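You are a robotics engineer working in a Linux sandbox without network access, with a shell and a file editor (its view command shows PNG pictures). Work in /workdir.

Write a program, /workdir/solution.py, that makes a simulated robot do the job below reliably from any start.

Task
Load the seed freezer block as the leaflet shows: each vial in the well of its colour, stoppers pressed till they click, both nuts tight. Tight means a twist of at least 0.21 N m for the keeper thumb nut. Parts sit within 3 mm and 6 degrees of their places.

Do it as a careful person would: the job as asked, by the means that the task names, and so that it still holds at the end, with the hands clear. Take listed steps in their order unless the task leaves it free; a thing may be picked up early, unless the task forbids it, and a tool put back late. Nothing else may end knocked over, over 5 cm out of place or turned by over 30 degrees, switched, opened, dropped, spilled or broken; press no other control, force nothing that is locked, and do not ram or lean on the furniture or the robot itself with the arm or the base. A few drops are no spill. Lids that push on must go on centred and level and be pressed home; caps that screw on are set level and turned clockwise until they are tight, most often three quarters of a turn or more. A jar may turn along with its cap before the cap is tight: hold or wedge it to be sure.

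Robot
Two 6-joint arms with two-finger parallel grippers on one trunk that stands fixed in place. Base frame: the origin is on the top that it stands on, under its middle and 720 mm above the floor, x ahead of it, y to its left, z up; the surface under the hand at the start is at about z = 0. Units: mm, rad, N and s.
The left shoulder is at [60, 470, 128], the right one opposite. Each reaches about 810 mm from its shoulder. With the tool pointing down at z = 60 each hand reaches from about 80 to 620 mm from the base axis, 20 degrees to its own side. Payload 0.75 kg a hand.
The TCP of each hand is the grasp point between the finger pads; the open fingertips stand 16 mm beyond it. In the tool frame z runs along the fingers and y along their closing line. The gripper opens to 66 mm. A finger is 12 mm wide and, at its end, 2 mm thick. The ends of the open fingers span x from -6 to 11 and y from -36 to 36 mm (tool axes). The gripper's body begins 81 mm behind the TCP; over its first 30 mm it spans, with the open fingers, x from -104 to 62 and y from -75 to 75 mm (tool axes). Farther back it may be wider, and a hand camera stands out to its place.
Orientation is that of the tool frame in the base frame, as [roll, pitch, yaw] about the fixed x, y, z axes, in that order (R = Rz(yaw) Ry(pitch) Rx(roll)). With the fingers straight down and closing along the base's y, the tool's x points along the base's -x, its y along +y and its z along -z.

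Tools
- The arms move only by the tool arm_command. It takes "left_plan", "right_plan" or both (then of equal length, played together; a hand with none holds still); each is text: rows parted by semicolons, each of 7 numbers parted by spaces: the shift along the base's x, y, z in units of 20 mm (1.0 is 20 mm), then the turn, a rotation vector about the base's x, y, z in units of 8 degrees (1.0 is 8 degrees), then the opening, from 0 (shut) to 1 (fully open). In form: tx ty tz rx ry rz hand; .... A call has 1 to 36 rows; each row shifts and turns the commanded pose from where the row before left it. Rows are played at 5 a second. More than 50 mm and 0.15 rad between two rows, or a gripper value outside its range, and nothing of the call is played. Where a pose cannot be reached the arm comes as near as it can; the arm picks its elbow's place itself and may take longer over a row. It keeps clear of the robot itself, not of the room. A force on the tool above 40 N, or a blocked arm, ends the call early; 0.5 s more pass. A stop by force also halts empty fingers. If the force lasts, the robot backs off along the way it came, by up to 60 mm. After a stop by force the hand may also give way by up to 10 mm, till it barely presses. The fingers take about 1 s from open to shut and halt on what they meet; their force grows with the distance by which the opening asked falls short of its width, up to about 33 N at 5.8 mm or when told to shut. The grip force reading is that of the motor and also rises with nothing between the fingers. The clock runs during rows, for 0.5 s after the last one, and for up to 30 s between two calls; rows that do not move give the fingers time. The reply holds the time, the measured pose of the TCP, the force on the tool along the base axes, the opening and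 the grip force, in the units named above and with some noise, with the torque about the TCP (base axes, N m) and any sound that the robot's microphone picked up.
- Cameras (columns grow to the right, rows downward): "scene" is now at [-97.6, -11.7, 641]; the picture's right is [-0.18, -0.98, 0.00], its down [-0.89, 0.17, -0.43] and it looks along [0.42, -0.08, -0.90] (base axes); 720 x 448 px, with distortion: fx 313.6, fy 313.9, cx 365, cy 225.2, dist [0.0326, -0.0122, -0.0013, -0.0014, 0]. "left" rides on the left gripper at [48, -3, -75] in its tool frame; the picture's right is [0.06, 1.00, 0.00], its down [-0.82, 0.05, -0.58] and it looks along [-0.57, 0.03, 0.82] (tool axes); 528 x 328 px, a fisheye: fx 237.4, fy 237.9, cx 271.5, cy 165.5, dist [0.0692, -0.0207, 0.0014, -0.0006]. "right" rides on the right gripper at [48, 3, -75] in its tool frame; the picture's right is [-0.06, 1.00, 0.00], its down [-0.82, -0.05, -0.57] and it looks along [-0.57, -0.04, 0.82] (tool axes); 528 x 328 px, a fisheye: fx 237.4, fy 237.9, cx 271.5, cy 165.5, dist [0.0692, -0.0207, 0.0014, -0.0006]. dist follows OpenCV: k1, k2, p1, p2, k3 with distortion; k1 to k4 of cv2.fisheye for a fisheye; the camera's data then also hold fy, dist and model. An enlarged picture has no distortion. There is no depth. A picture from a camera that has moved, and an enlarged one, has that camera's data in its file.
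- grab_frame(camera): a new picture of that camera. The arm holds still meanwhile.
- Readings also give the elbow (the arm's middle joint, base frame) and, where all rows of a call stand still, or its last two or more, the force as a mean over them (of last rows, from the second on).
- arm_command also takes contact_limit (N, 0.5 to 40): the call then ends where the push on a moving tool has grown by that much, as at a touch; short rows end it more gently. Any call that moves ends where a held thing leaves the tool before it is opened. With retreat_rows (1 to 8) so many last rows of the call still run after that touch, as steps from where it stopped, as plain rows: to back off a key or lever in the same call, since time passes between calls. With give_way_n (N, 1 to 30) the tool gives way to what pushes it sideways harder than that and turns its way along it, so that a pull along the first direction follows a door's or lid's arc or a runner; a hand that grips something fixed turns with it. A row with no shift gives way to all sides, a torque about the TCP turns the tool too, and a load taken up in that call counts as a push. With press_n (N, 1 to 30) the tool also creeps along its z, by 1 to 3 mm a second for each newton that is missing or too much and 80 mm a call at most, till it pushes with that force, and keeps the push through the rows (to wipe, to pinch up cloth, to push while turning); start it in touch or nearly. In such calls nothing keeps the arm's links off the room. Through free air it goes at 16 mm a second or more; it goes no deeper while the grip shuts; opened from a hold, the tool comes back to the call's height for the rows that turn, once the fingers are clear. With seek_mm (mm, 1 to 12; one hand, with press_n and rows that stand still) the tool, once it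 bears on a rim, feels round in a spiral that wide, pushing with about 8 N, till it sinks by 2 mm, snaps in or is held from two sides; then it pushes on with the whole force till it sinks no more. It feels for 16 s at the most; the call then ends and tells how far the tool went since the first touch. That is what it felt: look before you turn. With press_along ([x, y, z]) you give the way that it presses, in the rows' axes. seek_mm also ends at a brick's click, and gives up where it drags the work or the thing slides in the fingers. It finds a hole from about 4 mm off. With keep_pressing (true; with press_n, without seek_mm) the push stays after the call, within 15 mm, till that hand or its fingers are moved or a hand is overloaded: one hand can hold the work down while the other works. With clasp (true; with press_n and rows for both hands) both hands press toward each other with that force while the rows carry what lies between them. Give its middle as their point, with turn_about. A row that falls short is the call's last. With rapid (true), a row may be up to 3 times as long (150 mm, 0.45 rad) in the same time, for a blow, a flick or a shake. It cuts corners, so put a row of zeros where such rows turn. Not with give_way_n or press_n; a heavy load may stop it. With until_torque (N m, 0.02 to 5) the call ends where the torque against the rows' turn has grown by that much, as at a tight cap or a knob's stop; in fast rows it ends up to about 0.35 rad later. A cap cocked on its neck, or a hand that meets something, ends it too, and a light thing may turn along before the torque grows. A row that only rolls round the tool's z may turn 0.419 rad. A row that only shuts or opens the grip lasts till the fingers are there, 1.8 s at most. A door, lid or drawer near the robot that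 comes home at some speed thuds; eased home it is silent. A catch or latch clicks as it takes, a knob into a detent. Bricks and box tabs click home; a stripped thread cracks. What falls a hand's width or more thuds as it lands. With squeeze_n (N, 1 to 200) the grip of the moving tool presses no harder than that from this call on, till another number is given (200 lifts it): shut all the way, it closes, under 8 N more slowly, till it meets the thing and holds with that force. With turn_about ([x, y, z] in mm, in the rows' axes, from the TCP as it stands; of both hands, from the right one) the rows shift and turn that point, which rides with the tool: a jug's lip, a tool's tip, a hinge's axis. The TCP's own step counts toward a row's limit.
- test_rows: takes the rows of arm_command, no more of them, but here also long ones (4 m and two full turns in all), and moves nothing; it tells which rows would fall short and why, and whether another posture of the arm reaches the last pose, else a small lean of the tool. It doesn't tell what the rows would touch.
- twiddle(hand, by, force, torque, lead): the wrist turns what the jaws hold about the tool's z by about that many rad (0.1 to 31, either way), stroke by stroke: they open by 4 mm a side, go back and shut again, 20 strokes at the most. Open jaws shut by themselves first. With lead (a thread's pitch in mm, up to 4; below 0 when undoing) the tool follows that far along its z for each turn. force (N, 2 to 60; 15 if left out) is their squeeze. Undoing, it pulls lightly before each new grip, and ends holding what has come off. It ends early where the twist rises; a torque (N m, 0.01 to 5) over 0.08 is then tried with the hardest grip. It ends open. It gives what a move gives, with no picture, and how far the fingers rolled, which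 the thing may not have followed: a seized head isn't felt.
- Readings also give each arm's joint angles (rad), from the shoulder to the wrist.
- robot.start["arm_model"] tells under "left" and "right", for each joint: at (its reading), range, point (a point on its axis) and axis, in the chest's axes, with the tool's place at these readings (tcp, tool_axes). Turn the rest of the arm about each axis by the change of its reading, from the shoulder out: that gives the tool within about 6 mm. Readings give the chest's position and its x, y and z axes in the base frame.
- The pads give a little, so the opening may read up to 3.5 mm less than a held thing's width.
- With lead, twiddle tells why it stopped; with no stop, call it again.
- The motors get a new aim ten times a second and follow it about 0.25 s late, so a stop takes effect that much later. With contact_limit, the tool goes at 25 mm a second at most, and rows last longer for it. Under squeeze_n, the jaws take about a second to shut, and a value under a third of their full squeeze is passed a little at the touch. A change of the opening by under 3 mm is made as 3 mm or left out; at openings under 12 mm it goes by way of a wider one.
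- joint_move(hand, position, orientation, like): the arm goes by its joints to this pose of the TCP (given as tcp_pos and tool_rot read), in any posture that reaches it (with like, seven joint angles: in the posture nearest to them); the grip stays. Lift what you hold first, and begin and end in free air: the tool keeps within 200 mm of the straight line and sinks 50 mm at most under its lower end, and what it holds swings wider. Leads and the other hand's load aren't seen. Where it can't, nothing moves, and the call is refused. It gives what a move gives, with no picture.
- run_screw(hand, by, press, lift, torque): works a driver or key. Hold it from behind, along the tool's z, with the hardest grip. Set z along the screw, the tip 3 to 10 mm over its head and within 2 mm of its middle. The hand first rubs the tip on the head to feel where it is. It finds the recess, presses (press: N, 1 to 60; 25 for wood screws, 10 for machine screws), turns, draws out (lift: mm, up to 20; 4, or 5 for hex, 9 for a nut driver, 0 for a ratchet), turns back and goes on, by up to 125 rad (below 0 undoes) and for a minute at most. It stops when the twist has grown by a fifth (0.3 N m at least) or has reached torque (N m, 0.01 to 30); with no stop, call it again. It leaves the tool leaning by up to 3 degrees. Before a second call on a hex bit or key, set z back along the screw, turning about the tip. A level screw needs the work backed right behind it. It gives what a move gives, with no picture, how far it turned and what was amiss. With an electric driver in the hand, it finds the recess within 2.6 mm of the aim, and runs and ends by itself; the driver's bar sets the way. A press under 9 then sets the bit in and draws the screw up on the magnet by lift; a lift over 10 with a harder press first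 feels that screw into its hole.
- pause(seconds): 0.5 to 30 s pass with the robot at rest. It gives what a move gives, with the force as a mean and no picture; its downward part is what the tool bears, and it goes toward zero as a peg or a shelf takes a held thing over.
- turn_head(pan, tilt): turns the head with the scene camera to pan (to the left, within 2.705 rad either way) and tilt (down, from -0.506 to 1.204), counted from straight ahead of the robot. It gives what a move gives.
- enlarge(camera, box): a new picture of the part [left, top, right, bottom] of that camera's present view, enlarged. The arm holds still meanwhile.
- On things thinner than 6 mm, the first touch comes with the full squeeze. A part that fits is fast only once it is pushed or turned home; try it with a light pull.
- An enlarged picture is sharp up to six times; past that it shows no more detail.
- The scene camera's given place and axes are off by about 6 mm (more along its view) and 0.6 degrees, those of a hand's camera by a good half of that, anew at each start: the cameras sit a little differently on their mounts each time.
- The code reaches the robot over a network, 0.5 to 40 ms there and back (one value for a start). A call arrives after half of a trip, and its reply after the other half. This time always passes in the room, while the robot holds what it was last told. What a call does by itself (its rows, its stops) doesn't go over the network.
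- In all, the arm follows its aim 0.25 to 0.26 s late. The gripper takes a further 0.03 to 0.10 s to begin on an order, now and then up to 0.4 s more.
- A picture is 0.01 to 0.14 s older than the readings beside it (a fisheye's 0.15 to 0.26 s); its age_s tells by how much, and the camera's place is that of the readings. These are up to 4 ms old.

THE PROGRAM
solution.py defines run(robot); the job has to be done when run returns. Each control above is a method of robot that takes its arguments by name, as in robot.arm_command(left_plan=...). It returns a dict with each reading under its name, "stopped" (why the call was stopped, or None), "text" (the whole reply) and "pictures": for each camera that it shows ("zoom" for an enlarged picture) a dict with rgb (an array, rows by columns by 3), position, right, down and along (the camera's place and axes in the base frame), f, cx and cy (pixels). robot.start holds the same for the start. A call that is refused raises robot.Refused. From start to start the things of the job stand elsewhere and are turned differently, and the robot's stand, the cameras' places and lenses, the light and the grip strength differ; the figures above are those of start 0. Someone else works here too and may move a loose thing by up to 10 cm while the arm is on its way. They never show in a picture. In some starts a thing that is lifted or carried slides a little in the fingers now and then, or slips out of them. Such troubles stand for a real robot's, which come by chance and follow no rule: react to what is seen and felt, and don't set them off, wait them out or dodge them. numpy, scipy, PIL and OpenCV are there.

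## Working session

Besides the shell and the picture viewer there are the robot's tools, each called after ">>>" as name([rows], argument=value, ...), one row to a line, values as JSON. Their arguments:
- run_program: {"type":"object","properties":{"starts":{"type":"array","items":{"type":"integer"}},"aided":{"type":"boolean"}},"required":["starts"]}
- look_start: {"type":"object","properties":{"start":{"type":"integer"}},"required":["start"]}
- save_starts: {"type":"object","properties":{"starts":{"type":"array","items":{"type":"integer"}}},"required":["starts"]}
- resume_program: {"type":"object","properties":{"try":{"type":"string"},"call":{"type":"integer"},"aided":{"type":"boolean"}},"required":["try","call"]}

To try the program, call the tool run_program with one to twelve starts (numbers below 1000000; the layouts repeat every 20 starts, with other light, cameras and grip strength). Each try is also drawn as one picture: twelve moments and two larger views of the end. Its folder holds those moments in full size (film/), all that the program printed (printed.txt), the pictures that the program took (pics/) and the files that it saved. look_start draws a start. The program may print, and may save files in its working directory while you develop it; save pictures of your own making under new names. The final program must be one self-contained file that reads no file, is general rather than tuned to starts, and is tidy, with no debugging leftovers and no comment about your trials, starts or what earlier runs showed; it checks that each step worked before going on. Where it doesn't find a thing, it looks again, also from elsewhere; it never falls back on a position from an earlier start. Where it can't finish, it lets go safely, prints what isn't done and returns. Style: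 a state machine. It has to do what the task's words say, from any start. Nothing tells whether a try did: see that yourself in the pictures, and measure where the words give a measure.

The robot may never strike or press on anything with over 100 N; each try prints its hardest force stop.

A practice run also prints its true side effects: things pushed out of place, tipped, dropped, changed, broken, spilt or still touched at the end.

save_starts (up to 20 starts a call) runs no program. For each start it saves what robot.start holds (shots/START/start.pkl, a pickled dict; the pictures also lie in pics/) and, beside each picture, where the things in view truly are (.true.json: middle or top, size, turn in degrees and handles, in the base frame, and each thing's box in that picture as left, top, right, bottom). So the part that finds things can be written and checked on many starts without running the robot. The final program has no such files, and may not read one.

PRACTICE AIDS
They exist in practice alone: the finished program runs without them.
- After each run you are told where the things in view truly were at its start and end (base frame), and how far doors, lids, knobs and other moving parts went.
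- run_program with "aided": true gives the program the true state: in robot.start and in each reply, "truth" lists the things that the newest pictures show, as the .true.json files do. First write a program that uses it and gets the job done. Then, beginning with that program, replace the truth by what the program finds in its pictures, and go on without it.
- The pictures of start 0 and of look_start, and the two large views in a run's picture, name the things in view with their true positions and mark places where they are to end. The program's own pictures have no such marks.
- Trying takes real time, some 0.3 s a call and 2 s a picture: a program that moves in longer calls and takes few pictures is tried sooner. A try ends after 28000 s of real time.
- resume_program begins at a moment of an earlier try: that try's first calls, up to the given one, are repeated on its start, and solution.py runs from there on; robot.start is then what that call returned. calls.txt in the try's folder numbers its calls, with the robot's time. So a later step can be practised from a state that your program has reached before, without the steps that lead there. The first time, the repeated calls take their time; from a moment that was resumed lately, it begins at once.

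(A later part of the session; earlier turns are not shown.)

>>> run_program(starts=[0,1,2,3,4,5,6,7,8,9], aided=true)

```text
start 0: the program ran to its end; ended at 9 s after 13 calls; force stops 0; side effects: none; picture: runs/021_start0/film.png
truly, at the start (base frame, mm): seed freezer block middle [317.0, -83.0, 50.0], turned 109.0 degrees; seed vial middle [486.0, -145.0, 31.0], turned -50.0 degrees; seed vial middle [318.0, 388.0, 31.0], turned -95.0 degrees; seed vial middle [548.0, 189.0, 31.0], turned -68.0 degrees; seed vial middle [198.0, 148.0, 31.0], turned -114.0 degrees; seed vial middle [420.0, 309.0, 31.0], turned 73.0 degrees; seed vial middle [459.0, -5.0, 31.0], turned -104.0 degrees; seed vial middle [137.0, 196.0, 31.0], turned 137.0 degrees; silica gel cartridge middle [472.0, 137.0, 36.0], turned 101.0 degrees; keeper plate middle [573.0, -390.0, 12.0], turned -150.0 degrees; stopper middle [207.0, -434.0, 10.0], turned 174.0 degrees; stopper middle [540.0, -147.0, 10.0], turned -80.0 degrees; stopper middle [251.0, -261.0, 10.0], turned 67.0 degrees; stopper middle [260.0, -351.0, 10.0], turned -11.0 degrees; stopper middle [389.0, -361.0, 10.0], turned -118.0 degrees; stopper middle [382.0, -272.0, 10.0], turned 165.0 degrees
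truly, at the end (base frame, mm): seed freezer block middle [317.0, -83.0, 50.0], turned 109.0 degrees; seed vial middle [486.0, -145.0, 31.0], turned -50.0 degrees; seed vial middle [318.0, 388.0, 31.0], turned -95.0 degrees; seed vial middle [548.0, 189.0, 31.0], turned -68.0 degrees; seed vial middle [198.0, 148.0, 31.0], turned -114.0 degrees; seed vial middle [420.0, 309.0, 31.0], turned 73.0 degrees; seed vial middle [459.0, -5.0, 31.0], turned -104.0 degrees; seed vial middle [137.0, 196.0, 31.0], turned 137.0 degrees; silica gel cartridge middle [472.0, 137.0, 36.0], turned 101.0 degrees; keeper plate middle [573.0, -390.0, 12.0], turned -150.0 degrees; stopper middle [207.0, -434.0, 10.0], turned 174.0 degrees; stopper middle [540.0, -147.0, 10.0], turned -80.0 degrees; stopper middle [251.0, -261.0, 10.0], turned 67.0 degrees; stopper middle [260.0, -351.0, 10.0], turned -11.0 degrees; stopper middle [389.0, -361.0, 10.0], turned -118.0 degrees; stopper middle [382.0, -272.0, 10.0], turned 165.0 degrees

start 1: the program ran to its end; ended at 9 s after 13 calls; force stops 0; side effects: none; picture: runs/021_start1/film.png
truly, at the start (base frame, mm): seed freezer block middle [292.0, 41.0, 50.0], turned -79.0 degrees; seed vial middle [66.0, 309.0, 31.0], turned 163.0 degrees; seed vial middle [466.0, 238.0, 31.0], turned 131.0 degrees; seed vial middle [383.0, 329.0, 31.0], turned 84.0 degrees; seed vial middle [433.0, 141.0, 31.0], turned -2.0 degrees; seed vial middle [143.0, 160.0, 31.0], turned -109.0 degrees; seed vial middle [445.0, 187.0, 31.0], turned 68.0 degrees; seed vial middle [264.0, 487.0, 31.0], turned 171.0 degrees; silica gel cartridge middle [429.0, 66.0, 36.0], turned -144.0 degrees; keeper plate middle [431.0, -99.0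, 12.0], turned 89.0 degrees; stopper middle [118.0, 72.0, 10.0], turned -9.0 degrees; stopper middle [289.0, -370.0, 10.0], turned 23.0 degrees; stopper middle [23.0, -311.0, 10.0], turned -18.0 degrees; stopper middle [289.0, -204.0, 10.0], turned -128.0 degrees; stopper middle [292.0, -307.0, 10.0], turned -174.0 degrees; stopper middle [129.0, -205.0, 10.0], turned 106.0 degrees
truly, at the end (base frame, mm): seed freezer block middle [292.0, 41.0, 50.0], turned -79.0 degrees; seed vial middle [66.0, 309.0, 31.0], turned 163.0 degrees; seed vial middle [466.0, 238.0, 31.0], turned 131.0 degrees; seed vial middle [383.0, 329.0, 31.0], turned 84.0 degrees; seed vial middle [433.0, 141.0, 31.0], turned -2.0 degrees; seed vial middle [143.0, 160.0, 31.0], turned -109.0 degrees; seed vial middle [445.0, 187.0, 31.0], turned 68.0 degrees; seed vial middle [264.0, 487.0, 31.0], turned 171.0 degrees; silica gel cartridge middle [429.0, 66.0, 36.0], turned -144.0 degrees; keeper plate middle [431.0, -99.0, 12.0], turned 89.0 degrees; stopper middle [118.0, 72.0, 10.0], turned -9.0 degrees; stopper middle [289.0, -370.0, 10.0], turned 23.0 degrees; stopper middle [23.0, -311.0, 10.0], turned -18.0 degrees; stopper middle [289.0, -204.0, 10.0], turned -128.0 degrees; stopper middle [292.0, -307.0, 10.0], turned -174.0 degrees; stopper middle [129.0, -205.0, 10.0], turned 106.0 degrees

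start 2: the program ran to its end; ended at 6 s after 13 calls; force stops 0; side effects: none; picture: runs/021_start2/film.png
truly, at the start (base frame, mm): seed freezer block middle [379.0, 124.0, 50.0], turned 174.0 degrees; seed vial middle [202.0, 287.0, 31.0], turned 97.0 degrees; seed vial middle [379.0, 1.0, 31.0], turned -102.0 degrees; seed vial middle [583.0, 108.0, 31.0], turned -102.0 degrees; seed vial middle [517.0, 451.0, 31.0], turned -82.0 degrees; seed vial middle [469.0, 243.0, 31.0], turned -81.0 degrees; seed vial middle [629.0, 314.0, 31.0], turned -49.0 degrees; seed vial middle [557.0, 293.0, 31.0], turned -78.0 degrees; silica gel cartridge middle [556.0, 397.0, 36.0], turned 8.0 degrees; keeper plate middle [485.0, -216.0, 12.0], turned 74.0 degrees; stopper middle [462.0, -29.0, 10.0], turned -164.0 degrees; stopper middle [225.0, 13.0, 10.0], turned -127.0 degrees; stopper middle [143.0, 66.0, 10.0], turned -156.0 degrees; stopper middle [368.0, -138.0, 10.0], turned 166.0 degrees; stopper middle [235.0, -102.0, 10.0], turned 72.0 degrees; stopper middle [309.0, -155.0, 10.0], turned 146.0 degrees
truly, at the end (base frame, mm): seed freezer block middle [379.0, 124.0, 50.0], turned 174.0 degrees; seed vial middle [202.0, 287.0, 31.0], turned 97.0 degrees; seed vial middle [379.0, 1.0, 31.0], turned -102.0 degrees; seed vial middle [583.0, 108.0, 31.0], turned -102.0 degrees; seed vial middle [517.0, 451.0, 31.0], turned -82.0 degrees; seed vial middle [469.0, 243.0, 31.0], turned -81.0 degrees; seed vial middle [629.0, 314.0, 31.0], turned -49.0 degrees; seed vial middle [557.0, 293.0, 31.0], turned -78.0 degrees; silica gel cartridge middle [556.0, 397.0, 36.0], turned 8.0 degrees; keeper plate middle [485.0, -216.0, 12.0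], turned 74.0 degrees; stopper middle [462.0, -29.0, 10.0], turned -164.0 degrees; stopper middle [225.0, 13.0, 10.0], turned -127.0 degrees; stopper middle [143.0, 66.0, 10.0], turned -156.0 degrees; stopper middle [368.0, -138.0, 10.0], turned 166.0 degrees; stopper middle [235.0, -102.0, 10.0], turned 72.0 degrees; stopper middle [309.0, -155.0, 10.0], turned 146.0 degrees

start 3: the program ran to its end; ended at 9 s after 13 calls; force stops 0; side effects: none; picture: runs/021_start3/film.png
truly, at the start (base frame, mm): seed freezer block middle [352.0, -22.0, 50.0], turned -90.0 degrees; seed vial middle [467.0, 6.0, 31.0], turned -61.0 degrees; seed vial middle [215.0, 108.0, 31.0], turned 15.0 degrees; seed vial middle [452.0, 54.0, 31.0], turned 159.0 degrees; seed vial middle [480.0, 313.0, 31.0], turned -131.0 degrees; seed vial middle [533.0, 92.0, 31.0], turned -122.0 degrees; seed vial middle [342.0, 412.0, 31.0], turned -45.0 degrees; seed vial middle [463.0, 103.0, 31.0], turned -162.0 degrees; silica gel cartridge middle [401.0, 142.0, 36.0], turned -140.0 degrees; keeper plate middle [453.0, -438.0, 12.0], turned -153.0 degrees; stopper middle [97.0, -317.0, 10.0], turned 45.0 degrees; stopper middle [154.0, -210.0, 10.0], turned 169.0 degrees; stopper middle [476.0, -104.0, 10.0], turned -88.0 degrees; stopper middle [325.0, -311.0, 10.0], turned -85.0 degrees; stopper middle [203.0, -328.0, 10.0], turned -179.0 degrees; stopper middle [250.0, -131.0, 10.0], turned -111.0 degrees
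truly, at the end (base frame, mm): seed freezer block middle [352.0, -22.0, 50.0], turned -90.0 degrees; seed vial middle [467.0, 6.0, 31.0], turned -61.0 degrees; seed vial middle [215.0, 108.0, 31.0], turned 15.0 degrees; seed vial middle [452.0, 54.0, 31.0], turned 159.0 degrees; seed vial middle [480.0, 313.0, 31.0], turned -131.0 degrees; seed vial middle [533.0, 92.0, 31.0], turned -122.0 degrees; seed vial middle [342.0, 412.0, 31.0], turned -45.0 degrees; seed vial middle [463.0, 103.0, 31.0], turned -162.0 degrees; silica gel cartridge middle [401.0, 142.0, 36.0], turned -140.0 degrees; keeper plate middle [453.0, -438.0, 12.0], turned -153.0 degrees; stopper middle [97.0, -317.0, 10.0], turned 45.0 degrees; stopper middle [154.0, -210.0, 10.0], turned 169.0 degrees; stopper middle [476.0, -104.0, 10.0], turned -88.0 degrees; stopper middle [325.0, -311.0, 10.0], turned -85.0 degrees; stopper middle [203.0, -328.0, 10.0], turned -179.0 degrees; stopper middle [250.0, -131.0, 10.0], turned -111.0 degrees

start 4: the program ran to its end; ended at 8 s after 13 calls; force stops 0; side effects: none; picture: runs/021_start4/film.png
truly, at the start (base frame, mm): seed freezer block middle [375.0, 76.0, 50.0], turned 172.0 degrees; seed vial middle [276.0, 424.0, 31.0], turned 120.0 degrees; seed vial middle [157.0, 88.0, 31.0], turned -83.0 degrees; seed vial middle [167.0, 245.0, 31.0], turned -173.0 degrees; seed vial middle [559.0, 123.0, 31.0], turned 15.0 degrees; seed vial middle [568.0, 223.0, 31.0], turned -105.0 degrees; seed vial middle [209.0, 82.0, 31.0], turned 33.0 degrees; seed vial middle [489.0, 253.0, 31.0], turned 0.0 degrees; silica gel cartridge middle [573.0, 282.0, 36.0], turned -164.0 degrees; keeper plate middle [559.0, -351.0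, 12.0], turned 163.0 degrees; stopper middle [311.0, -285.0, 10.0], turned -115.0 degrees; stopper middle [230.0, -134.0, 10.0], turned -29.0 degrees; stopper middle [223.0, -77.0, 10.0], turned 143.0 degrees; stopper middle [329.0, -192.0, 10.0], turned 109.0 degrees; stopper middle [551.0, -86.0, 10.0], turned 38.0 degrees; stopper middle [455.0, -95.0, 10.0], turned 35.0 degrees
truly, at the end (base frame, mm): seed freezer block middle [375.0, 76.0, 50.0], turned 172.0 degrees; seed vial middle [276.0, 424.0, 31.0], turned 120.0 degrees; seed vial middle [157.0, 88.0, 31.0], turned -83.0 degrees; seed vial middle [167.0, 245.0, 31.0], turned -173.0 degrees; seed vial middle [559.0, 123.0, 31.0], turned 15.0 degrees; seed vial middle [568.0, 223.0, 31.0], turned -105.0 degrees; seed vial middle [209.0, 82.0, 31.0], turned 33.0 degrees; seed vial middle [489.0, 253.0, 31.0], turned 0.0 degrees; silica gel cartridge middle [573.0, 282.0, 36.0], turned -164.0 degrees; keeper plate middle [559.0, -351.0, 12.0], turned 163.0 degrees; stopper middle [311.0, -285.0, 10.0], turned -115.0 degrees; stopper middle [230.0, -134.0, 10.0], turned -29.0 degrees; stopper middle [223.0, -77.0, 10.0], turned 143.0 degrees; stopper middle [329.0, -192.0, 10.0], turned 109.0 degrees; stopper middle [551.0, -86.0, 10.0], turned 38.0 degrees; stopper middle [455.0, -95.0, 10.0], turned 35.0 degrees

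start 5: the program ran to its end; ended at 9 s after 13 calls; force stops 0; side effects: none; picture: runs/021_start5/film.png
truly, at the start (base frame, mm): seed freezer block middle [381.0, -54.0, 50.0], turned -92.0 degrees; seed vial middle [515.0, 339.0, 31.0], turned 88.0 degrees; seed vial middle [448.0, 225.0, 31.0], turned -46.0 degrees; seed vial middle [281.0, -65.0, 31.0], turned 121.0 degrees; seed vial middle [247.0, 19.0, 31.0], turned -123.0 degrees; seed vial middle [564.0, 128.0, 31.0], turned -171.0 degrees; seed vial middle [568.0, -10.0, 31.0], turned -26.0 degrees; seed vial middle [167.0, 261.0, 31.0], turned 55.0 degrees; silica gel cartridge middle [518.0, 39.0, 36.0], turned -23.0 degrees; keeper plate middle [500.0, -442.0, 12.0], turned -109.0 degrees; stopper middle [225.0, -33.0, 10.0], turned -38.0 degrees; stopper middle [326.0, -224.0, 10.0], turned -69.0 degrees; stopper middle [79.0, -125.0, 10.0], turned 68.0 degrees; stopper middle [502.0, -8.0, 10.0], turned 98.0 degrees; stopper middle [245.0, -203.0, 10.0], turned 103.0 degrees; stopper middle [340.0, -271.0, 10.0], turned 172.0 degrees
truly, at the end (base frame, mm): seed freezer block middle [381.0, -54.0, 50.0], turned -92.0 degrees; seed vial middle [515.0, 339.0, 31.0], turned 88.0 degrees; seed vial middle [448.0, 225.0, 31.0], turned -46.0 degrees; seed vial middle [281.0, -65.0, 31.0], turned 121.0 degrees; seed vial middle [247.0, 19.0, 31.0], turned -123.0 degrees; seed vial middle [564.0, 128.0, 31.0], turned -171.0 degrees; seed vial middle [568.0, -10.0, 31.0], turned -26.0 degrees; seed vial middle [167.0, 261.0, 31.0], turned 55.0 degrees; silica gel cartridge middle [518.0, 39.0, 36.0], turned -23.0 degrees; keeper plate middle [500.0, -442.0, 12.0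], turned -109.0 degrees; stopper middle [225.0, -33.0, 10.0], turned -38.0 degrees; stopper middle [326.0, -224.0, 10.0], turned -69.0 degrees; stopper middle [79.0, -125.0, 10.0], turned 68.0 degrees; stopper middle [502.0, -8.0, 10.0], turned 98.0 degrees; stopper middle [245.0, -203.0, 10.0], turned 103.0 degrees; stopper middle [340.0, -271.0, 10.0], turned 172.0 degrees

start 6: the program ran to its end; ended at 8 s after 13 calls; force stops 0; side effects: none; picture: runs/021_start6/film.png
truly, at the start (base frame, mm): seed freezer block middle [383.0, -37.0, 50.0], turned -90.0 degrees; seed vial middle [262.0, 387.0, 31.0], turned 149.0 degrees; seed vial middle [212.0, 256.0, 31.0], turned 156.0 degrees; seed vial middle [475.0, 199.0, 31.0], turned -130.0 degrees; seed vial middle [285.0, -70.0, 31.0], turned -47.0 degrees; seed vial middle [486.0, 44.0, 31.0], turned -146.0 degrees; seed vial middle [551.0, -66.0, 31.0], turned -95.0 degrees; seed vial middle [509.0, 309.0, 31.0], turned -15.0 degrees; silica gel cartridge middle [546.0, 29.0, 36.0], turned 23.0 degrees; keeper plate middle [433.0, -448.0, 12.0], turned 113.0 degrees; stopper middle [201.0, 81.0, 10.0], turned 136.0 degrees; stopper middle [514.0, -249.0, 10.0], turned -73.0 degrees; stopper middle [370.0, -262.0, 10.0], turned -52.0 degrees; stopper middle [548.0, -157.0, 10.0], turned -67.0 degrees; stopper middle [551.0, -18.0, 10.0], turned 96.0 degrees; stopper middle [497.0, -17.0, 10.0], turned 146.0 degrees
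truly, at the end (base frame, mm): seed freezer block middle [383.0, -37.0, 50.0], turned -90.0 degrees; seed vial middle [262.0, 387.0, 31.0], turned 149.0 degrees; seed vial middle [212.0, 256.0, 31.0], turned 156.0 degrees; seed vial middle [475.0, 199.0, 31.0], turned -130.0 degrees; seed vial middle [285.0, -70.0, 31.0], turned -47.0 degrees; seed vial middle [486.0, 44.0, 31.0], turned -146.0 degrees; seed vial middle [551.0, -66.0, 31.0], turned -95.0 degrees; seed vial middle [509.0, 309.0, 31.0], turned -15.0 degrees; silica gel cartridge middle [546.0, 29.0, 36.0], turned 23.0 degrees; keeper plate middle [433.0, -448.0, 12.0], turned 113.0 degrees; stopper middle [201.0, 81.0, 10.0], turned 136.0 degrees; stopper middle [514.0, -249.0, 10.0], turned -73.0 degrees; stopper middle [370.0, -262.0, 10.0], turned -52.0 degrees; stopper middle [548.0, -157.0, 10.0], turned -67.0 degrees; stopper middle [551.0, -18.0, 10.0], turned 96.0 degrees; stopper middle [497.0, -17.0, 10.0], turned 146.0 degrees

start 7: the program ran to its end; ended at 9 s after 13 calls; force stops 0; side effects: none; picture: runs/021_start7/film.png
truly, at the start (base frame, mm): seed freezer block middle [430.0, -28.0, 50.0], turned -62.0 degrees; seed vial middle [180.0, 300.0, 31.0], turned -165.0 degrees; seed vial middle [451.0, 238.0, 31.0], turned 106.0 degrees; seed vial middle [272.0, 374.0, 31.0], turned 139.0 degrees; seed vial middle [270.0, 151.0, 31.0], turned -84.0 degrees; seed vial middle [154.0, 57.0, 31.0], turned -11.0 degrees; seed vial middle [258.0, 36.0, 31.0], turned 130.0 degrees; seed vial middle [274.0, -70.0, 31.0], turned 15.0 degrees; silica gel cartridge middle [178.0, 239.0, 36.0], turned -30.0 degrees; keeper plate middle [584.0, -383.0, 12.0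], turned 31.0 degrees; stopper middle [161.0, -155.0, 10.0], turned 98.0 degrees; stopper middle [255.0, -241.0, 10.0], turned 68.0 degrees; stopper middle [279.0, -121.0, 10.0], turned 59.0 degrees; stopper middle [211.0, -109.0, 10.0], turned 92.0 degrees; stopper middle [234.0, -290.0, 10.0], turned 7.0 degrees; stopper middle [355.0, -310.0, 10.0], turned 141.0 degrees
truly, at the end (base frame, mm): seed freezer block middle [430.0, -28.0, 50.0], turned -62.0 degrees; seed vial middle [180.0, 300.0, 31.0], turned -165.0 degrees; seed vial middle [451.0, 238.0, 31.0], turned 106.0 degrees; seed vial middle [272.0, 374.0, 31.0], turned 139.0 degrees; seed vial middle [270.0, 151.0, 31.0], turned -84.0 degrees; seed vial middle [154.0, 57.0, 31.0], turned -11.0 degrees; seed vial middle [258.0, 36.0, 31.0], turned 130.0 degrees; seed vial middle [274.0, -70.0, 31.0], turned 15.0 degrees; silica gel cartridge middle [178.0, 239.0, 36.0], turned -30.0 degrees; keeper plate middle [584.0, -383.0, 12.0], turned 31.0 degrees; stopper middle [161.0, -155.0, 10.0], turned 98.0 degrees; stopper middle [255.0, -241.0, 10.0], turned 68.0 degrees; stopper middle [279.0, -121.0, 10.0], turned 59.0 degrees; stopper middle [211.0, -109.0, 10.0], turned 92.0 degrees; stopper middle [234.0, -290.0, 10.0], turned 7.0 degrees; stopper middle [355.0, -310.0, 10.0], turned 141.0 degrees

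start 8: the program ran to its end; ended at 9 s after 13 calls; force stops 0; side effects: none; picture: runs/021_start8/film.png
truly, at the start (base frame, mm): seed freezer block middle [189.0, -10.0, 50.0], turned 114.0 degrees; seed vial middle [554.0, 127.0, 31.0], turned -8.0 degrees; seed vial middle [343.0, 48.0, 31.0], turned -82.0 degrees; seed vial middle [533.0, 56.0, 31.0], turned -76.0 degrees; seed vial middle [348.0, 96.0, 31.0], turned -158.0 degrees; seed vial middle [462.0, 370.0, 31.0], turned -63.0 degrees; seed vial middle [464.0, 310.0, 31.0], turned -163.0 degrees; seed vial middle [520.0, 222.0, 31.0], turned 156.0 degrees; silica gel cartridge middle [398.0, 346.0, 36.0], turned -11.0 degrees; keeper plate middle [526.0, -153.0, 12.0], turned 98.0 degrees; stopper middle [392.0, -103.0, 10.0], turned 140.0 degrees; stopper middle [233.0, -264.0, 10.0], turned -68.0 degrees; stopper middle [428.0, -429.0, 10.0], turned -35.0 degrees; stopper middle [380.0, -284.0, 10.0], turned -92.0 degrees; stopper middle [514.0, -365.0, 10.0], turned -129.0 degrees; stopper middle [137.0, -209.0, 10.0], turned -85.0 degrees
truly, at the end (base frame, mm): seed freezer block middle [189.0, -10.0, 50.0], turned 114.0 degrees; seed vial middle [554.0, 127.0, 31.0], turned -8.0 degrees; seed vial middle [343.0, 48.0, 31.0], turned -82.0 degrees; seed vial middle [533.0, 56.0, 31.0], turned -76.0 degrees; seed vial middle [348.0, 96.0, 31.0], turned -158.0 degrees; seed vial middle [462.0, 370.0, 31.0], turned -63.0 degrees; seed vial middle [464.0, 310.0, 31.0], turned -163.0 degrees; seed vial middle [520.0, 222.0, 31.0], turned 156.0 degrees; silica gel cartridge middle [398.0, 346.0, 36.0], turned -11.0 degrees; keeper plate middle [526.0, -153.0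, 12.0], turned 98.0 degrees; stopper middle [392.0, -103.0, 10.0], turned 140.0 degrees; stopper middle [233.0, -264.0, 10.0], turned -68.0 degrees; stopper middle [428.0, -429.0, 10.0], turned -35.0 degrees; stopper middle [380.0, -284.0, 10.0], turned -92.0 degrees; stopper middle [514.0, -365.0, 10.0], turned -129.0 degrees; stopper middle [137.0, -209.0, 10.0], turned -85.0 degrees

start 9: the program ran to its end; ended at 8 s after 13 calls; force stops 0; side effects: none; picture: runs/021_start9/film.png
truly, at the start (base frame, mm): seed freezer block middle [370.0, 89.0, 50.0], turned -81.0 degrees; seed vial middle [274.0, 285.0, 31.0], turned -155.0 degrees; seed vial middle [128.0, 275.0, 31.0], turned -124.0 degrees; seed vial middle [509.0, 492.0, 31.0], turned 139.0 degrees; seed vial middle [580.0, 357.0, 31.0], turned 108.0 degrees; seed vial middle [162.0, 105.0, 31.0], turned -98.0 degrees; seed vial middle [519.0, 80.0, 31.0], turned 35.0 degrees; seed vial middle [350.0, 513.0, 31.0], turned -155.0 degrees; silica gel cartridge middle [442.0, 404.0, 36.0], turned -82.0 degrees; keeper plate middle [489.0, -256.0, 12.0], turned -47.0 degrees; stopper middle [518.0, -16.0, 10.0], turned -89.0 degrees; stopper middle [193.0, -163.0, 10.0], turned 22.0 degrees; stopper middle [307.0, -92.0, 10.0], turned -42.0 degrees; stopper middle [253.0, 34.0, 10.0], turned -46.0 degrees; stopper middle [242.0, 156.0, 10.0], turned 144.0 degrees; stopper middle [538.0, -79.0, 10.0], turned -109.0 degrees
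truly, at the end (base frame, mm): seed freezer block middle [370.0, 89.0, 50.0], turned -81.0 degrees; seed vial middle [274.0, 285.0, 31.0], turned -155.0 degrees; seed vial middle [128.0, 275.0, 31.0], turned -124.0 degrees; seed vial middle [509.0, 492.0, 31.0], turned 139.0 degrees; seed vial middle [580.0, 357.0, 31.0], turned 108.0 degrees; seed vial middle [162.0, 105.0, 31.0], turned -98.0 degrees; seed vial middle [519.0, 80.0, 31.0], turned 35.0 degrees; seed vial middle [350.0, 513.0, 31.0], turned -155.0 degrees; silica gel cartridge middle [442.0, 404.0, 36.0], turned -82.0 degrees; keeper plate middle [489.0, -256.0, 12.0], turned -47.0 degrees; stopper middle [518.0, -16.0, 10.0], turned -89.0 degrees; stopper middle [193.0, -163.0, 10.0], turned 22.0 degrees; stopper middle [307.0, -92.0, 10.0], turned -42.0 degrees; stopper middle [253.0, 34.0, 10.0], turned -46.0 degrees; stopper middle [242.0, 156.0, 10.0], turned 144.0 degrees; stopper middle [538.0, -79.0, 10.0], turned -109.0 degrees
```

>>> run_program(starts=[30,31,32,33,34,35,36,37,38,39], aided=true)

```text
start 30: the program ran to its end; ended at 9 s after 13 calls; force stops 0; side effects: none; picture: runs/022_start30/film.png
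truly, at the start (base frame, mm): seed freezer block middle [407.0, -38.0, 50.0], turned 92.0 degrees; seed vial middle [91.0, 269.0, 31.0], turned 168.0 degrees; seed vial middle [57.0, 147.0, 31.0], turned 114.0 degrees; seed vial middle [402.0, 135.0, 31.0], turned -46.0 degrees; seed vial middle [201.0, -96.0, 31.0], turned -33.0 degrees; seed vial middle [414.0, 273.0, 31.0], turned 60.0 degrees; seed vial middle [139.0, 63.0, 31.0], turned 17.0 degrees; seed vial middle [107.0, 12.0, 31.0], turned 147.0 degrees; silica gel cartridge middle [127.0, 114.0, 36.0], turned 46.0 degrees; keeper plate middle [437.0, -450.0, 12.0], turned 97.0 degrees; stopper middle [43.0, -346.0, 10.0], turned 3.0 degrees; stopper middle [283.0, -171.0, 10.0], turned 82.0 degrees; stopper middle [126.0, -196.0, 10.0], turned 82.0 degrees; stopper middle [28.0, -123.0, 10.0], turned -13.0 degrees; stopper middle [333.0, -356.0, 10.0], turned -59.0 degrees; stopper middle [171.0, -189.0, 10.0], turned -11.0 degrees
truly, at the end (base frame, mm): seed freezer block middle [407.0, -38.0, 50.0], turned 92.0 degrees; seed vial middle [91.0, 269.0, 31.0], turned 168.0 degrees; seed vial middle [57.0, 147.0, 31.0], turned 114.0 degrees; seed vial middle [402.0, 135.0, 31.0], turned -46.0 degrees; seed vial middle [201.0, -96.0, 31.0], turned -33.0 degrees; seed vial middle [414.0, 273.0, 31.0], turned 60.0 degrees; seed vial middle [139.0, 63.0, 31.0], turned 17.0 degrees; seed vial middle [107.0, 12.0, 31.0], turned 147.0 degrees; silica gel cartridge middle [127.0, 114.0, 36.0], turned 46.0 degrees; keeper plate middle [437.0, -450.0, 12.0], turned 97.0 degrees; stopper middle [43.0, -346.0, 10.0], turned 3.0 degrees; stopper middle [283.0, -171.0, 10.0], turned 82.0 degrees; stopper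 middle [126.0, -196.0, 10.0], turned 82.0 degrees; stopper middle [28.0, -123.0, 10.0], turned -13.0 degrees; stopper middle [333.0, -356.0, 10.0], turned -59.0 degrees; stopper middle [171.0, -189.0, 10.0], turned -11.0 degrees

start 31: the program crashed; ended at 0 s after 1 calls; force stops 0; side effects: none; picture: runs/022_start31/film.png
truly, at the start (base frame, mm): seed freezer block middle [390.0, -29.0, 50.0], turned -92.0 degrees; seed vial middle [422.0, 156.0, 37.0], turned 53.0 degrees; seed vial middle [398.0, 379.0, 31.0], turned 131.0 degrees; seed vial middle [255.0, 32.0, 31.0], turned 70.0 degrees; seed vial middle [170.0, 305.0, 31.0], turned -37.0 degrees; seed vial middle [504.0, 34.0, 31.0], turned 161.0 degrees; seed vial middle [398.0, 325.0, 31.0], turned -28.0 degrees; seed vial middle [288.0, 156.0, 31.0], turned 100.0 degrees; silica gel cartridge middle [494.0, 83.0, 36.0], turned -127.0 degrees; keeper plate middle [603.0, -437.0, 12.0], turned 161.0 degrees; stopper middle [352.0, -440.0, 10.0], turned -23.0 degrees; stopper middle [260.0, -402.0, 10.0], turned -115.0 degrees; stopper middle [255.0, -346.0, 10.0], turned -52.0 degrees; stopper middle [516.0, -198.0, 10.0], turned -41.0 degrees; stopper middle [521.0, -135.0, 10.0], turned 45.0 degrees; stopper middle [232.0, -163.0, 10.0], turned -128.0 degrees
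truly, at the end (base frame, mm): seed freezer block middle [390.0, -29.0, 50.0], turned -92.0 degrees; seed vial middle [422.0, 156.0, 37.0], turned 53.0 degrees; seed vial middle [398.0, 379.0, 31.0], turned 131.0 degrees; seed vial middle [255.0, 32.0, 31.0], turned 70.0 degrees; seed vial middle [170.0, 305.0, 31.0], turned -37.0 degrees; seed vial middle [504.0, 34.0, 31.0], turned 161.0 degrees; seed vial middle [398.0, 325.0, 31.0], turned -28.0 degrees; seed vial middle [288.0, 156.0, 31.0], turned 100.0 degrees; silica gel cartridge middle [494.0, 83.0, 36.0], turned -127.0 degrees; keeper plate middle [603.0, -437.0, 12.0], turned 161.0 degrees; stopper middle [352.0, -440.0, 10.0], turned -23.0 degrees; stopper middle [260.0, -402.0, 10.0], turned -115.0 degrees; stopper middle [255.0, -346.0, 10.0], turned -52.0 degrees; stopper middle [516.0, -198.0, 10.0], turned -41.0 degrees; stopper middle [521.0, -135.0, 10.0], turned 45.0 degrees; stopper middle [232.0, -163.0, 10.0], turned -128.0 degrees
Traceback (most recent call last):
  File "solution.py", line 839, in run
    for a in arms: park(a)
                   ~~~~^^^
  File "solution.py", line 811, in park
    return arm.follow(joint_line(arm,pose((290,arm.kin.shoulder[1],230),tool_rotation(0,0))))
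           ~~~~~~~~~~^^^^^^^^^^^^^^^^^^^^^^^^^^^^^^^^^^^^^^^^^^^^^^^^^^^^^^^^^^^^^^^^^^^^^^^^
  File "solution.py", line 651, in follow
    stopped = self.play(commands + commands[-1:], **options)
  File "solution.py", line 632, in play
    stopped = self.call("arm_command", **{f"{self.side}_plan": "; ".join(rows[first:first + 36])}, **options)
  File "solution.py", line 603, in call
    self.reply = getattr(self.robot, control)(**arguments)
                 ~~~~~~~~~~~~~~~~~~~~~~~~~~~~^^^^^^^^^^^^^
  File "solution.py", line 773, in call
    r=fn(**k); s.n+=1
Refused: 1.00152 is not a number from 0 to 1

start 32: the program crashed; ended at 0 s after 1 calls; force stops 0; side effects: none; picture: runs/022_start32/film.png
truly, at the start (base frame, mm): seed freezer block middle [378.0, -23.0, 50.0], turned -96.0 degrees; seed vial middle [459.0, 322.0, 31.0], turned -106.0 degrees; seed vial middle [463.0, 167.0, 31.0], turned 41.0 degrees; seed vial middle [478.0, -124.0, 31.0], turned 83.0 degrees; seed vial middle [169.0, 92.0, 31.0], turned -142.0 degrees; seed vial middle [253.0, -127.0, 31.0], turned -77.0 degrees; seed vial middle [457.0, 225.0, 31.0], turned 146.0 degrees; seed vial middle [253.0, 141.0, 31.0], turned -70.0 degrees; silica gel cartridge middle [384.0, 412.0, 36.0], turned -82.0 degrees; keeper plate middle [521.0, -302.0, 12.0], turned -92.0 degrees; stopper middle [216.0, -376.0, 10.0], turned -9.0 degrees; stopper middle [429.0, -223.0, 10.0], turned 106.0 degrees; stopper middle [146.0, -27.0, 10.0], turned 158.0 degrees; stopper middle [302.0, -301.0, 10.0], turned -102.0 degrees; stopper middle [508.0, -78.0, 10.0], turned 141.0 degrees; stopper middle [185.0, -131.0, 10.0], turned -84.0 degrees
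truly, at the end (base frame, mm): seed freezer block middle [378.0, -23.0, 50.0], turned -96.0 degrees; seed vial middle [459.0, 322.0, 31.0], turned -106.0 degrees; seed vial middle [463.0, 167.0, 31.0], turned 41.0 degrees; seed vial middle [478.0, -124.0, 31.0], turned 83.0 degrees; seed vial middle [169.0, 92.0, 31.0], turned -142.0 degrees; seed vial middle [253.0, -127.0, 31.0], turned -77.0 degrees; seed vial middle [457.0, 225.0, 31.0], turned 146.0 degrees; seed vial middle [253.0, 141.0, 31.0], turned -70.0 degrees; silica gel cartridge middle [384.0, 412.0, 36.0], turned -82.0 degrees; keeper plate middle [521.0, -302.0, 12.0], turned -92.0 degrees; stopper middle [216.0, -376.0, 10.0], turned -9.0 degrees; stopper middle [429.0, -223.0, 10.0], turned 106.0 degrees; stopper middle [146.0, -27.0, 10.0], turned 158.0 degrees; stopper middle [302.0, -301.0, 10.0], turned -102.0 degrees; stopper middle [508.0, -78.0, 10.0], turned 141.0 degrees; stopper middle [185.0, -131.0, 10.0], turned -84.0 degrees
Traceback (most recent call last):
  File "solution.py", line 839, in run
    for a in arms: park(a)
                   ~~~~^^^
  File "solution.py", line 811, in park
    return arm.follow(joint_line(arm,pose((290,arm.kin.shoulder[1],230),tool_rotation(0,0))))
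           ~~~~~~~~~~^^^^^^^^^^^^^^^^^^^^^^^^^^^^^^^^^^^^^^^^^^^^^^^^^^^^^^^^^^^^^^^^^^^^^^^^
  File "solution.py", line 651, in follow
    stopped = self.play(commands + commands[-1:], **options)
  File "solution.py", line 632, in play
    stopped = self.call("arm_command", **{f"{self.side}_plan": "; ".join(rows[first:first + 36])}, **options)
  File "solution.py", line 603, in call
    self.reply = getattr(self.robot, control)(**arguments)
                 ~~~~~~~~~~~~~~~~~~~~~~~~~~~~^^^^^^^^^^^^^
  File "solution.py", line 773, in call
    r=fn(**k); s.n+=1
Refused: 1.00152 is not a number from 0 to 1

start 33: the program ran to its end; ended at 9 s after 13 calls; force stops 0; side effects: none; picture: runs/022_start33/film.png
truly, at the start (base frame, mm): seed freezer block middle [312.0, 41.0, 50.0], turned -86.0 degrees; seed vial middle [419.0, 248.0, 31.0], turned 99.0 degrees; seed vial middle [419.0, 97.0, 31.0], turned 37.0 degrees; seed vial middle [320.0, 422.0, 31.0], turned 40.0 degrees; seed vial middle [272.0, 468.0, 31.0], turned 20.0 degrees; seed vial middle [215.0, -205.0, 31.0], turned -83.0 degrees; seed vial middle [501.0, 14.0, 31.0], turned 9.0 degrees; seed vial middle [80.0, 58.0, 31.0], turned 139.0 degrees; silica gel cartridge middle [505.0, 317.0, 36.0], turned 173.0 degrees; keeper plate middle [453.0, -334.0, 12.0], turned 21.0 degrees; stopper middle [294.0, -159.0, 10.0], turned 146.0 degrees; stopper middle [196.0, 101.0, 10.0], turned 112.0 degrees; stopper middle [362.0, -127.0, 10.0], turned 116.0 degrees; stopper middle [145.0, 79.0, 10.0], turned 98.0 degrees; stopper middle [462.0, -143.0, 10.0], turned -81.0 degrees; stopper middle [478.0, -68.0, 10.0], turned 141.0 degrees
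truly, at the end (base frame, mm): seed freezer block middle [312.0, 41.0, 50.0], turned -86.0 degrees; seed vial middle [419.0, 248.0, 31.0], turned 99.0 degrees; seed vial middle [419.0, 97.0, 31.0], turned 37.0 degrees; seed vial middle [320.0, 422.0, 31.0], turned 40.0 degrees; seed vial middle [272.0, 468.0, 31.0], turned 20.0 degrees; seed vial middle [215.0, -205.0, 31.0], turned -83.0 degrees; seed vial middle [501.0, 14.0, 31.0], turned 9.0 degrees; seed vial middle [80.0, 58.0, 31.0], turned 139.0 degrees; silica gel cartridge middle [505.0, 317.0, 36.0], turned 173.0 degrees; keeper plate middle [453.0, -334.0, 12.0], turned 21.0 degrees; stopper middle [294.0, -159.0, 10.0], turned 146.0 degrees; stopper middle [196.0, 101.0, 10.0], turned 112.0 degrees; stopper middle [362.0, -127.0, 10.0], turned 116.0 degrees; stopper middle [145.0, 79.0, 10.0], turned 98.0 degrees; stopper middle [462.0, -143.0, 10.0], turned -81.0 degrees; stopper middle [478.0, -68.0, 10.0], turned 141.0 degrees

start 34: the program ran to its end; ended at 9 s after 13 calls; force stops 0; side effects: none; picture: runs/022_start34/film.png
truly, at the start (base frame, mm): seed freezer block middle [344.0, 10.0, 50.0], turned -13.0 degrees; seed vial middle [263.0, 152.0, 31.0], turned 139.0 degrees; seed vial middle [113.0, 125.0, 31.0], turned 144.0 degrees; seed vial middle [143.0, 351.0, 31.0], turned -86.0 degrees; seed vial middle [464.0, 304.0, 31.0], turned -54.0 degrees; seed vial middle [176.0, 140.0, 31.0], turned 103.0 degrees; seed vial middle [330.0, 136.0, 31.0], turned -131.0 degrees; seed vial middle [411.0, 382.0, 31.0], turned 18.0 degrees; silica gel cartridge middle [434.0, 132.0, 36.0], turned 70.0 degrees; keeper plate middle [505.0, -231.0, 12.0], turned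 82.0 degrees; stopper middle [135.0, -163.0, 10.0], turned -94.0 degrees; stopper middle [272.0, -223.0, 10.0], turned 16.0 degrees; stopper middle [367.0, -257.0, 10.0], turned -134.0 degrees; stopper middle [333.0, -156.0, 10.0], turned 107.0 degrees; stopper middle [159.0, -287.0, 10.0], turned -119.0 degrees; stopper middle [245.0, -318.0, 10.0], turned 115.0 degrees
truly, at the end (base frame, mm): seed freezer block middle [344.0, 10.0, 50.0], turned -13.0 degrees; seed vial middle [263.0, 152.0, 31.0], turned 139.0 degrees; seed vial middle [113.0, 125.0, 31.0], turned 144.0 degrees; seed vial middle [143.0, 351.0, 31.0], turned -86.0 degrees; seed vial middle [464.0, 304.0, 31.0], turned -54.0 degrees; seed vial middle [176.0, 140.0, 31.0], turned 103.0 degrees; seed vial middle [330.0, 136.0, 31.0], turned -131.0 degrees; seed vial middle [411.0, 382.0, 31.0], turned 18.0 degrees; silica gel cartridge middle [434.0, 132.0, 36.0], turned 70.0 degrees; keeper plate middle [505.0, -231.0, 12.0], turned 82.0 degrees; stopper middle [135.0, -163.0, 10.0], turned -94.0 degrees; stopper middle [272.0, -223.0, 10.0], turned 16.0 degrees; stopper middle [367.0, -257.0, 10.0], turned -134.0 degrees; stopper middle [333.0, -156.0, 10.0], turned 107.0 degrees; stopper middle [159.0, -287.0, 10.0], turned -119.0 degrees; stopper middle [245.0, -318.0, 10.0], turned 115.0 degrees

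start 35: the program crashed; ended at 0 s after 1 calls; force stops 0; side effects: none; picture: runs/022_start35/film.png
truly, at the start (base frame, mm): seed freezer block middle [375.0, -22.0, 50.0], turned 0.0 degrees; seed vial middle [424.0, 324.0, 31.0], turned 131.0 degrees; seed vial middle [388.0, 142.0, 31.0], turned -123.0 degrees; seed vial middle [477.0, 113.0, 31.0], turned 7.0 degrees; seed vial middle [472.0, 328.0, 31.0], turned -166.0 degrees; seed vial middle [480.0, 68.0, 31.0], turned 1.0 degrees; seed vial middle [309.0, 433.0, 31.0], turned -100.0 degrees; seed vial middle [156.0, 40.0, 31.0], turned 43.0 degrees; silica gel cartridge middle [371.0, 81.0, 36.0], turned 92.0 degrees; keeper plate middle [496.0, -288.0, 12.0], turned 5.0 degrees; stopper middle [123.0, -63.0, 10.0], turned 31.0 degrees; stopper middle [118.0, -113.0, 10.0], turned 174.0 degrees; stopper middle [337.0, -180.0, 10.0], turned 134.0 degrees; stopper middle [305.0, -370.0, 10.0], turned 72.0 degrees; stopper middle [337.0, 129.0, 10.0], turned 61.0 degrees; stopper middle [463.0, -181.0, 10.0], turned 33.0 degrees
truly, at the end (base frame, mm): seed freezer block middle [375.0, -22.0, 50.0], turned 0.0 degrees; seed vial middle [424.0, 324.0, 31.0], turned 131.0 degrees; seed vial middle [388.0, 142.0, 31.0], turned -123.0 degrees; seed vial middle [477.0, 113.0, 31.0], turned 7.0 degrees; seed vial middle [472.0, 328.0, 31.0], turned -166.0 degrees; seed vial middle [480.0, 68.0, 31.0], turned 1.0 degrees; seed vial middle [309.0, 433.0, 31.0], turned -100.0 degrees; seed vial middle [156.0, 40.0, 31.0], turned 43.0 degrees; silica gel cartridge middle [371.0, 81.0, 36.0], turned 92.0 degrees; keeper plate middle [496.0, -288.0, 12.0], turned 5.0 degrees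; stopper middle [123.0, -63.0, 10.0], turned 31.0 degrees; stopper middle [118.0, -113.0, 10.0], turned 174.0 degrees; stopper middle [337.0, -180.0, 10.0], turned 134.0 degrees; stopper middle [305.0, -370.0, 10.0], turned 72.0 degrees; stopper middle [337.0, 129.0, 10.0], turned 61.0 degrees; stopper middle [463.0, -181.0, 10.0], turned 33.0 degrees
Traceback (most recent call last):
  File "solution.py", line 839, in run
    for a in arms: park(a)
                   ~~~~^^^
  File "solution.py", line 811, in park
    return arm.follow(joint_line(arm,pose((290,arm.kin.shoulder[1],230),tool_rotation(0,0))))
           ~~~~~~~~~~^^^^^^^^^^^^^^^^^^^^^^^^^^^^^^^^^^^^^^^^^^^^^^^^^^^^^^^^^^^^^^^^^^^^^^^^
  File "solution.py", line 651, in follow
    stopped = self.play(commands + commands[-1:], **options)
  File "solution.py", line 632, in play
    stopped = self.call("arm_command", **{f"{self.side}_plan": "; ".join(rows[first:first + 36])}, **options)
  File "solution.py", line 603, in call
    self.reply = getattr(self.robot, control)(**arguments)
                 ~~~~~~~~~~~~~~~~~~~~~~~~~~~~^^^^^^^^^^^^^
  File "solution.py", line 773, in call
    r=fn(**k); s.n+=1
Refused: 1.00152 is not a number from 0 to 1

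start 36: the program ran to its end; ended at 9 s after 13 calls; force stops 0; side effects: none; picture: runs/022_start36/film.png
truly, at the start (base frame, mm): seed freezer block middle [164.0, 9.0, 50.0], turned -91.0 degrees; seed vial middle [342.0, -103.0, 31.0], turned 54.0 degrees; seed vial middle [469.0, 279.0, 31.0], turned -75.0 degrees; seed vial middle [445.0, 343.0, 31.0], turned -32.0 degrees; seed vial middle [437.0, 171.0, 31.0], turned 89.0 degrees; seed vial middle [391.0, 167.0, 31.0], turned 142.0 degrees; seed vial middle [460.0, 122.0, 31.0], turned 129.0 degrees; seed vial middle [393.0, 261.0, 31.0], turned -16.0 degrees; silica gel cartridge middle [437.0, 410.0, 36.0], turned -65.0 degrees; keeper plate middle [455.0, -320.0, 12.0], turned -90.0 degrees; stopper middle [190.0, -359.0, 10.0], turned 163.0 degrees; stopper middle [296.0, -228.0, 10.0], turned 168.0 degrees; stopper middle [303.0, -273.0, 10.0], turned -180.0 degrees; stopper middle [353.0, -234.0, 10.0], turned 104.0 degrees; stopper middle [243.0, -363.0, 10.0], turned -74.0 degrees; stopper middle [297.0, -402.0, 10.0], turned -93.0 degrees
truly, at the end (base frame, mm): seed freezer block middle [164.0, 9.0, 50.0], turned -91.0 degrees; seed vial middle [342.0, -103.0, 31.0], turned 54.0 degrees; seed vial middle [469.0, 279.0, 31.0], turned -75.0 degrees; seed vial middle [445.0, 343.0, 31.0], turned -32.0 degrees; seed vial middle [437.0, 171.0, 31.0], turned 89.0 degrees; seed vial middle [391.0, 167.0, 31.0], turned 142.0 degrees; seed vial middle [460.0, 122.0, 31.0], turned 129.0 degrees; seed vial middle [393.0, 261.0, 31.0], turned -16.0 degrees; silica gel cartridge middle [437.0, 410.0, 36.0], turned -65.0 degrees; keeper plate middle [455.0, -320.0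, 12.0], turned -90.0 degrees; stopper middle [190.0, -359.0, 10.0], turned 163.0 degrees; stopper middle [296.0, -228.0, 10.0], turned 168.0 degrees; stopper middle [303.0, -273.0, 10.0], turned -180.0 degrees; stopper middle [353.0, -234.0, 10.0], turned 104.0 degrees; stopper middle [243.0, -363.0, 10.0], turned -74.0 degrees; stopper middle [297.0, -402.0, 10.0], turned -93.0 degrees

start 37: the program ran to its end; ended at 9 s after 13 calls; force stops 0; side effects: none; picture: runs/022_start37/film.png
truly, at the start (base frame, mm): seed freezer block middle [263.0, 54.0, 50.0], turned -94.0 degrees; seed vial middle [284.0, 313.0, 37.0], turned -132.0 degrees; seed vial middle [468.0, 224.0, 31.0], turned 104.0 degrees; seed vial middle [109.0, 303.0, 31.0], turned 22.0 degrees; seed vial middle [188.0, 333.0, 31.0], turned 17.0 degrees; seed vial middle [461.0, 361.0, 31.0], turned -156.0 degrees; seed vial middle [440.0, -66.0, 31.0], turned -31.0 degrees; seed vial middle [403.0, 81.0, 31.0], turned -50.0 degrees; silica gel cartridge middle [406.0, 134.0, 36.0], turned -167.0 degrees; keeper plate middle [477.0, -346.0, 12.0], turned 92.0 degrees; stopper middle [112.0, 49.0, 10.0], turned -67.0 degrees; stopper middle [306.0, -229.0, 10.0], turned 21.0 degrees; stopper middle [317.0, -141.0, 10.0], turned -11.0 degrees; stopper middle [488.0, 125.0, 10.0], turned 1.0 degrees; stopper middle [98.0, -20.0, 10.0], turned 141.0 degrees; stopper middle [452.0, -16.0, 10.0], turned 130.0 degrees
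truly, at the end (base frame, mm): seed freezer block middle [263.0, 54.0, 50.0], turned -94.0 degrees; seed vial middle [284.0, 313.0, 37.0], turned -132.0 degrees; seed vial middle [468.0, 224.0, 31.0], turned 104.0 degrees; seed vial middle [109.0, 303.0, 31.0], turned 22.0 degrees; seed vial middle [188.0, 333.0, 31.0], turned 17.0 degrees; seed vial middle [461.0, 361.0, 31.0], turned -156.0 degrees; seed vial middle [440.0, -66.0, 31.0], turned -31.0 degrees; seed vial middle [403.0, 81.0, 31.0], turned -50.0 degrees; silica gel cartridge middle [406.0, 134.0, 36.0], turned -167.0 degrees; keeper plate middle [477.0, -346.0, 12.0], turned 92.0 degrees; stopper middle [112.0, 49.0, 10.0], turned -67.0 degrees; stopper middle [306.0, -229.0, 10.0], turned 21.0 degrees; stopper middle [317.0, -141.0, 10.0], turned -11.0 degrees; stopper middle [488.0, 125.0, 10.0], turned 1.0 degrees; stopper middle [98.0, -20.0, 10.0], turned 141.0 degrees; stopper middle [452.0, -16.0, 10.0], turned 130.0 degrees

start 38: the program ran to its end; ended at 9 s after 13 calls; force stops 0; side effects: none; picture: runs/022_start38/film.png
truly, at the start (base frame, mm): seed freezer block middle [150.0, -29.0, 50.0], turned -84.0 degrees; seed vial middle [336.0, 179.0, 31.0], turned -138.0 degrees; seed vial middle [138.0, 315.0, 31.0], turned -148.0 degrees; seed vial middle [488.0, 413.0, 31.0], turned 43.0 degrees; seed vial middle [387.0, 410.0, 31.0], turned 162.0 degrees; seed vial middle [454.0, 21.0, 31.0], turned 77.0 degrees; seed vial middle [535.0, 245.0, 31.0], turned -97.0 degrees; seed vial middle [275.0, -18.0, 31.0], turned -127.0 degrees; silica gel cartridge middle [352.0, 61.0, 36.0], turned 17.0 degrees; keeper plate middle [446.0, -206.0, 12.0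], turned 101.0 degrees; stopper middle [287.0, -94.0, 10.0], turned -81.0 degrees; stopper middle [100.0, -239.0, 10.0], turned 36.0 degrees; stopper middle [66.0, -305.0, 10.0], turned 114.0 degrees; stopper middle [329.0, -18.0, 10.0], turned 64.0 degrees; stopper middle [258.0, -339.0, 10.0], turned -97.0 degrees; stopper middle [379.0, -40.0, 10.0], turned -106.0 degrees
truly, at the end (base frame, mm): seed freezer block middle [150.0, -29.0, 50.0], turned -84.0 degrees; seed vial middle [336.0, 179.0, 31.0], turned -138.0 degrees; seed vial middle [138.0, 315.0, 31.0], turned -148.0 degrees; seed vial middle [488.0, 413.0, 31.0], turned 43.0 degrees; seed vial middle [387.0, 410.0, 31.0], turned 162.0 degrees; seed vial middle [454.0, 21.0, 31.0], turned 77.0 degrees; seed vial middle [535.0, 245.0, 31.0], turned -97.0 degrees; seed vial middle [275.0, -18.0, 31.0], turned -127.0 degrees; silica gel cartridge middle [352.0, 61.0, 36.0], turned 17.0 degrees; keeper plate middle [446.0, -206.0, 12.0], turned 101.0 degrees; stopper middle [287.0, -94.0, 10.0], turned -81.0 degrees; stopper middle [100.0, -239.0, 10.0], turned 36.0 degrees; stopper middle [66.0, -305.0, 10.0], turned 114.0 degrees; stopper middle [329.0, -18.0, 10.0], turned 64.0 degrees; stopper middle [258.0, -339.0, 10.0], turned -97.0 degrees; stopper middle [379.0, -40.0, 10.0], turned -106.0 degrees

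start 39: the program ran to its end; ended at 10 s after 13 calls; force stops 0; side effects: none; picture: runs/022_start39/film.png
truly, at the start (base frame, mm): seed freezer block middle [330.0, 130.0, 50.0], turned -90.0 degrees; seed vial middle [545.0, 91.0, 31.0], turned 43.0 degrees; seed vial middle [211.0, 257.0, 31.0], turned 76.0 degrees; seed vial middle [539.0, 258.0, 31.0], turned 111.0 degrees; seed vial middle [516.0, 141.0, 31.0], turned 76.0 degrees; seed vial middle [240.0, -1.0, 31.0], turned 138.0 degrees; seed vial middle [153.0, 83.0, 31.0], turned -40.0 degrees; seed vial middle [418.0, 349.0, 31.0], turned 49.0 degrees; silica gel cartridge middle [430.0, 419.0, 36.0], turned 171.0 degrees; keeper plate middle [497.0, -151.0, 12.0], turned -84.0 degrees; stopper middle [426.0, 168.0, 10.0], turned 177.0 degrees; stopper middle [263.0, -118.0, 10.0], turned 116.0 degrees; stopper middle [184.0, -94.0, 10.0], turned 28.0 degrees; stopper middle [114.0, -226.0, 10.0], turned 93.0 degrees; stopper middle [132.0, 137.0, 10.0], turned 10.0 degrees; stopper middle [163.0, -15.0, 10.0], turned 89.0 degrees
truly, at the end (base frame, mm): seed freezer block middle [330.0, 130.0, 50.0], turned -90.0 degrees; seed vial middle [545.0, 91.0, 31.0], turned 43.0 degrees; seed vial middle [211.0, 257.0, 31.0], turned 76.0 degrees; seed vial middle [539.0, 258.0, 31.0], turned 111.0 degrees; seed vial middle [516.0, 141.0, 31.0], turned 76.0 degrees; seed vial middle [240.0, -1.0, 31.0], turned 138.0 degrees; seed vial middle [153.0, 83.0, 31.0], turned -40.0 degrees; seed vial middle [418.0, 349.0, 31.0], turned 49.0 degrees; silica gel cartridge middle [430.0, 419.0, 36.0], turned 171.0 degrees; keeper plate middle [497.0, -151.0, 12.0], turned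 -84.0 degrees; stopper middle [426.0, 168.0, 10.0], turned 177.0 degrees; stopper middle [263.0, -118.0, 10.0], turned 116.0 degrees; stopper middle [184.0, -94.0, 10.0], turned 28.0 degrees; stopper middle [114.0, -226.0, 10.0], turned 93.0 degrees; stopper middle [132.0, 137.0, 10.0], turned 10.0 degrees; stopper middle [163.0, -15.0, 10.0], turned 89.0 degrees
```

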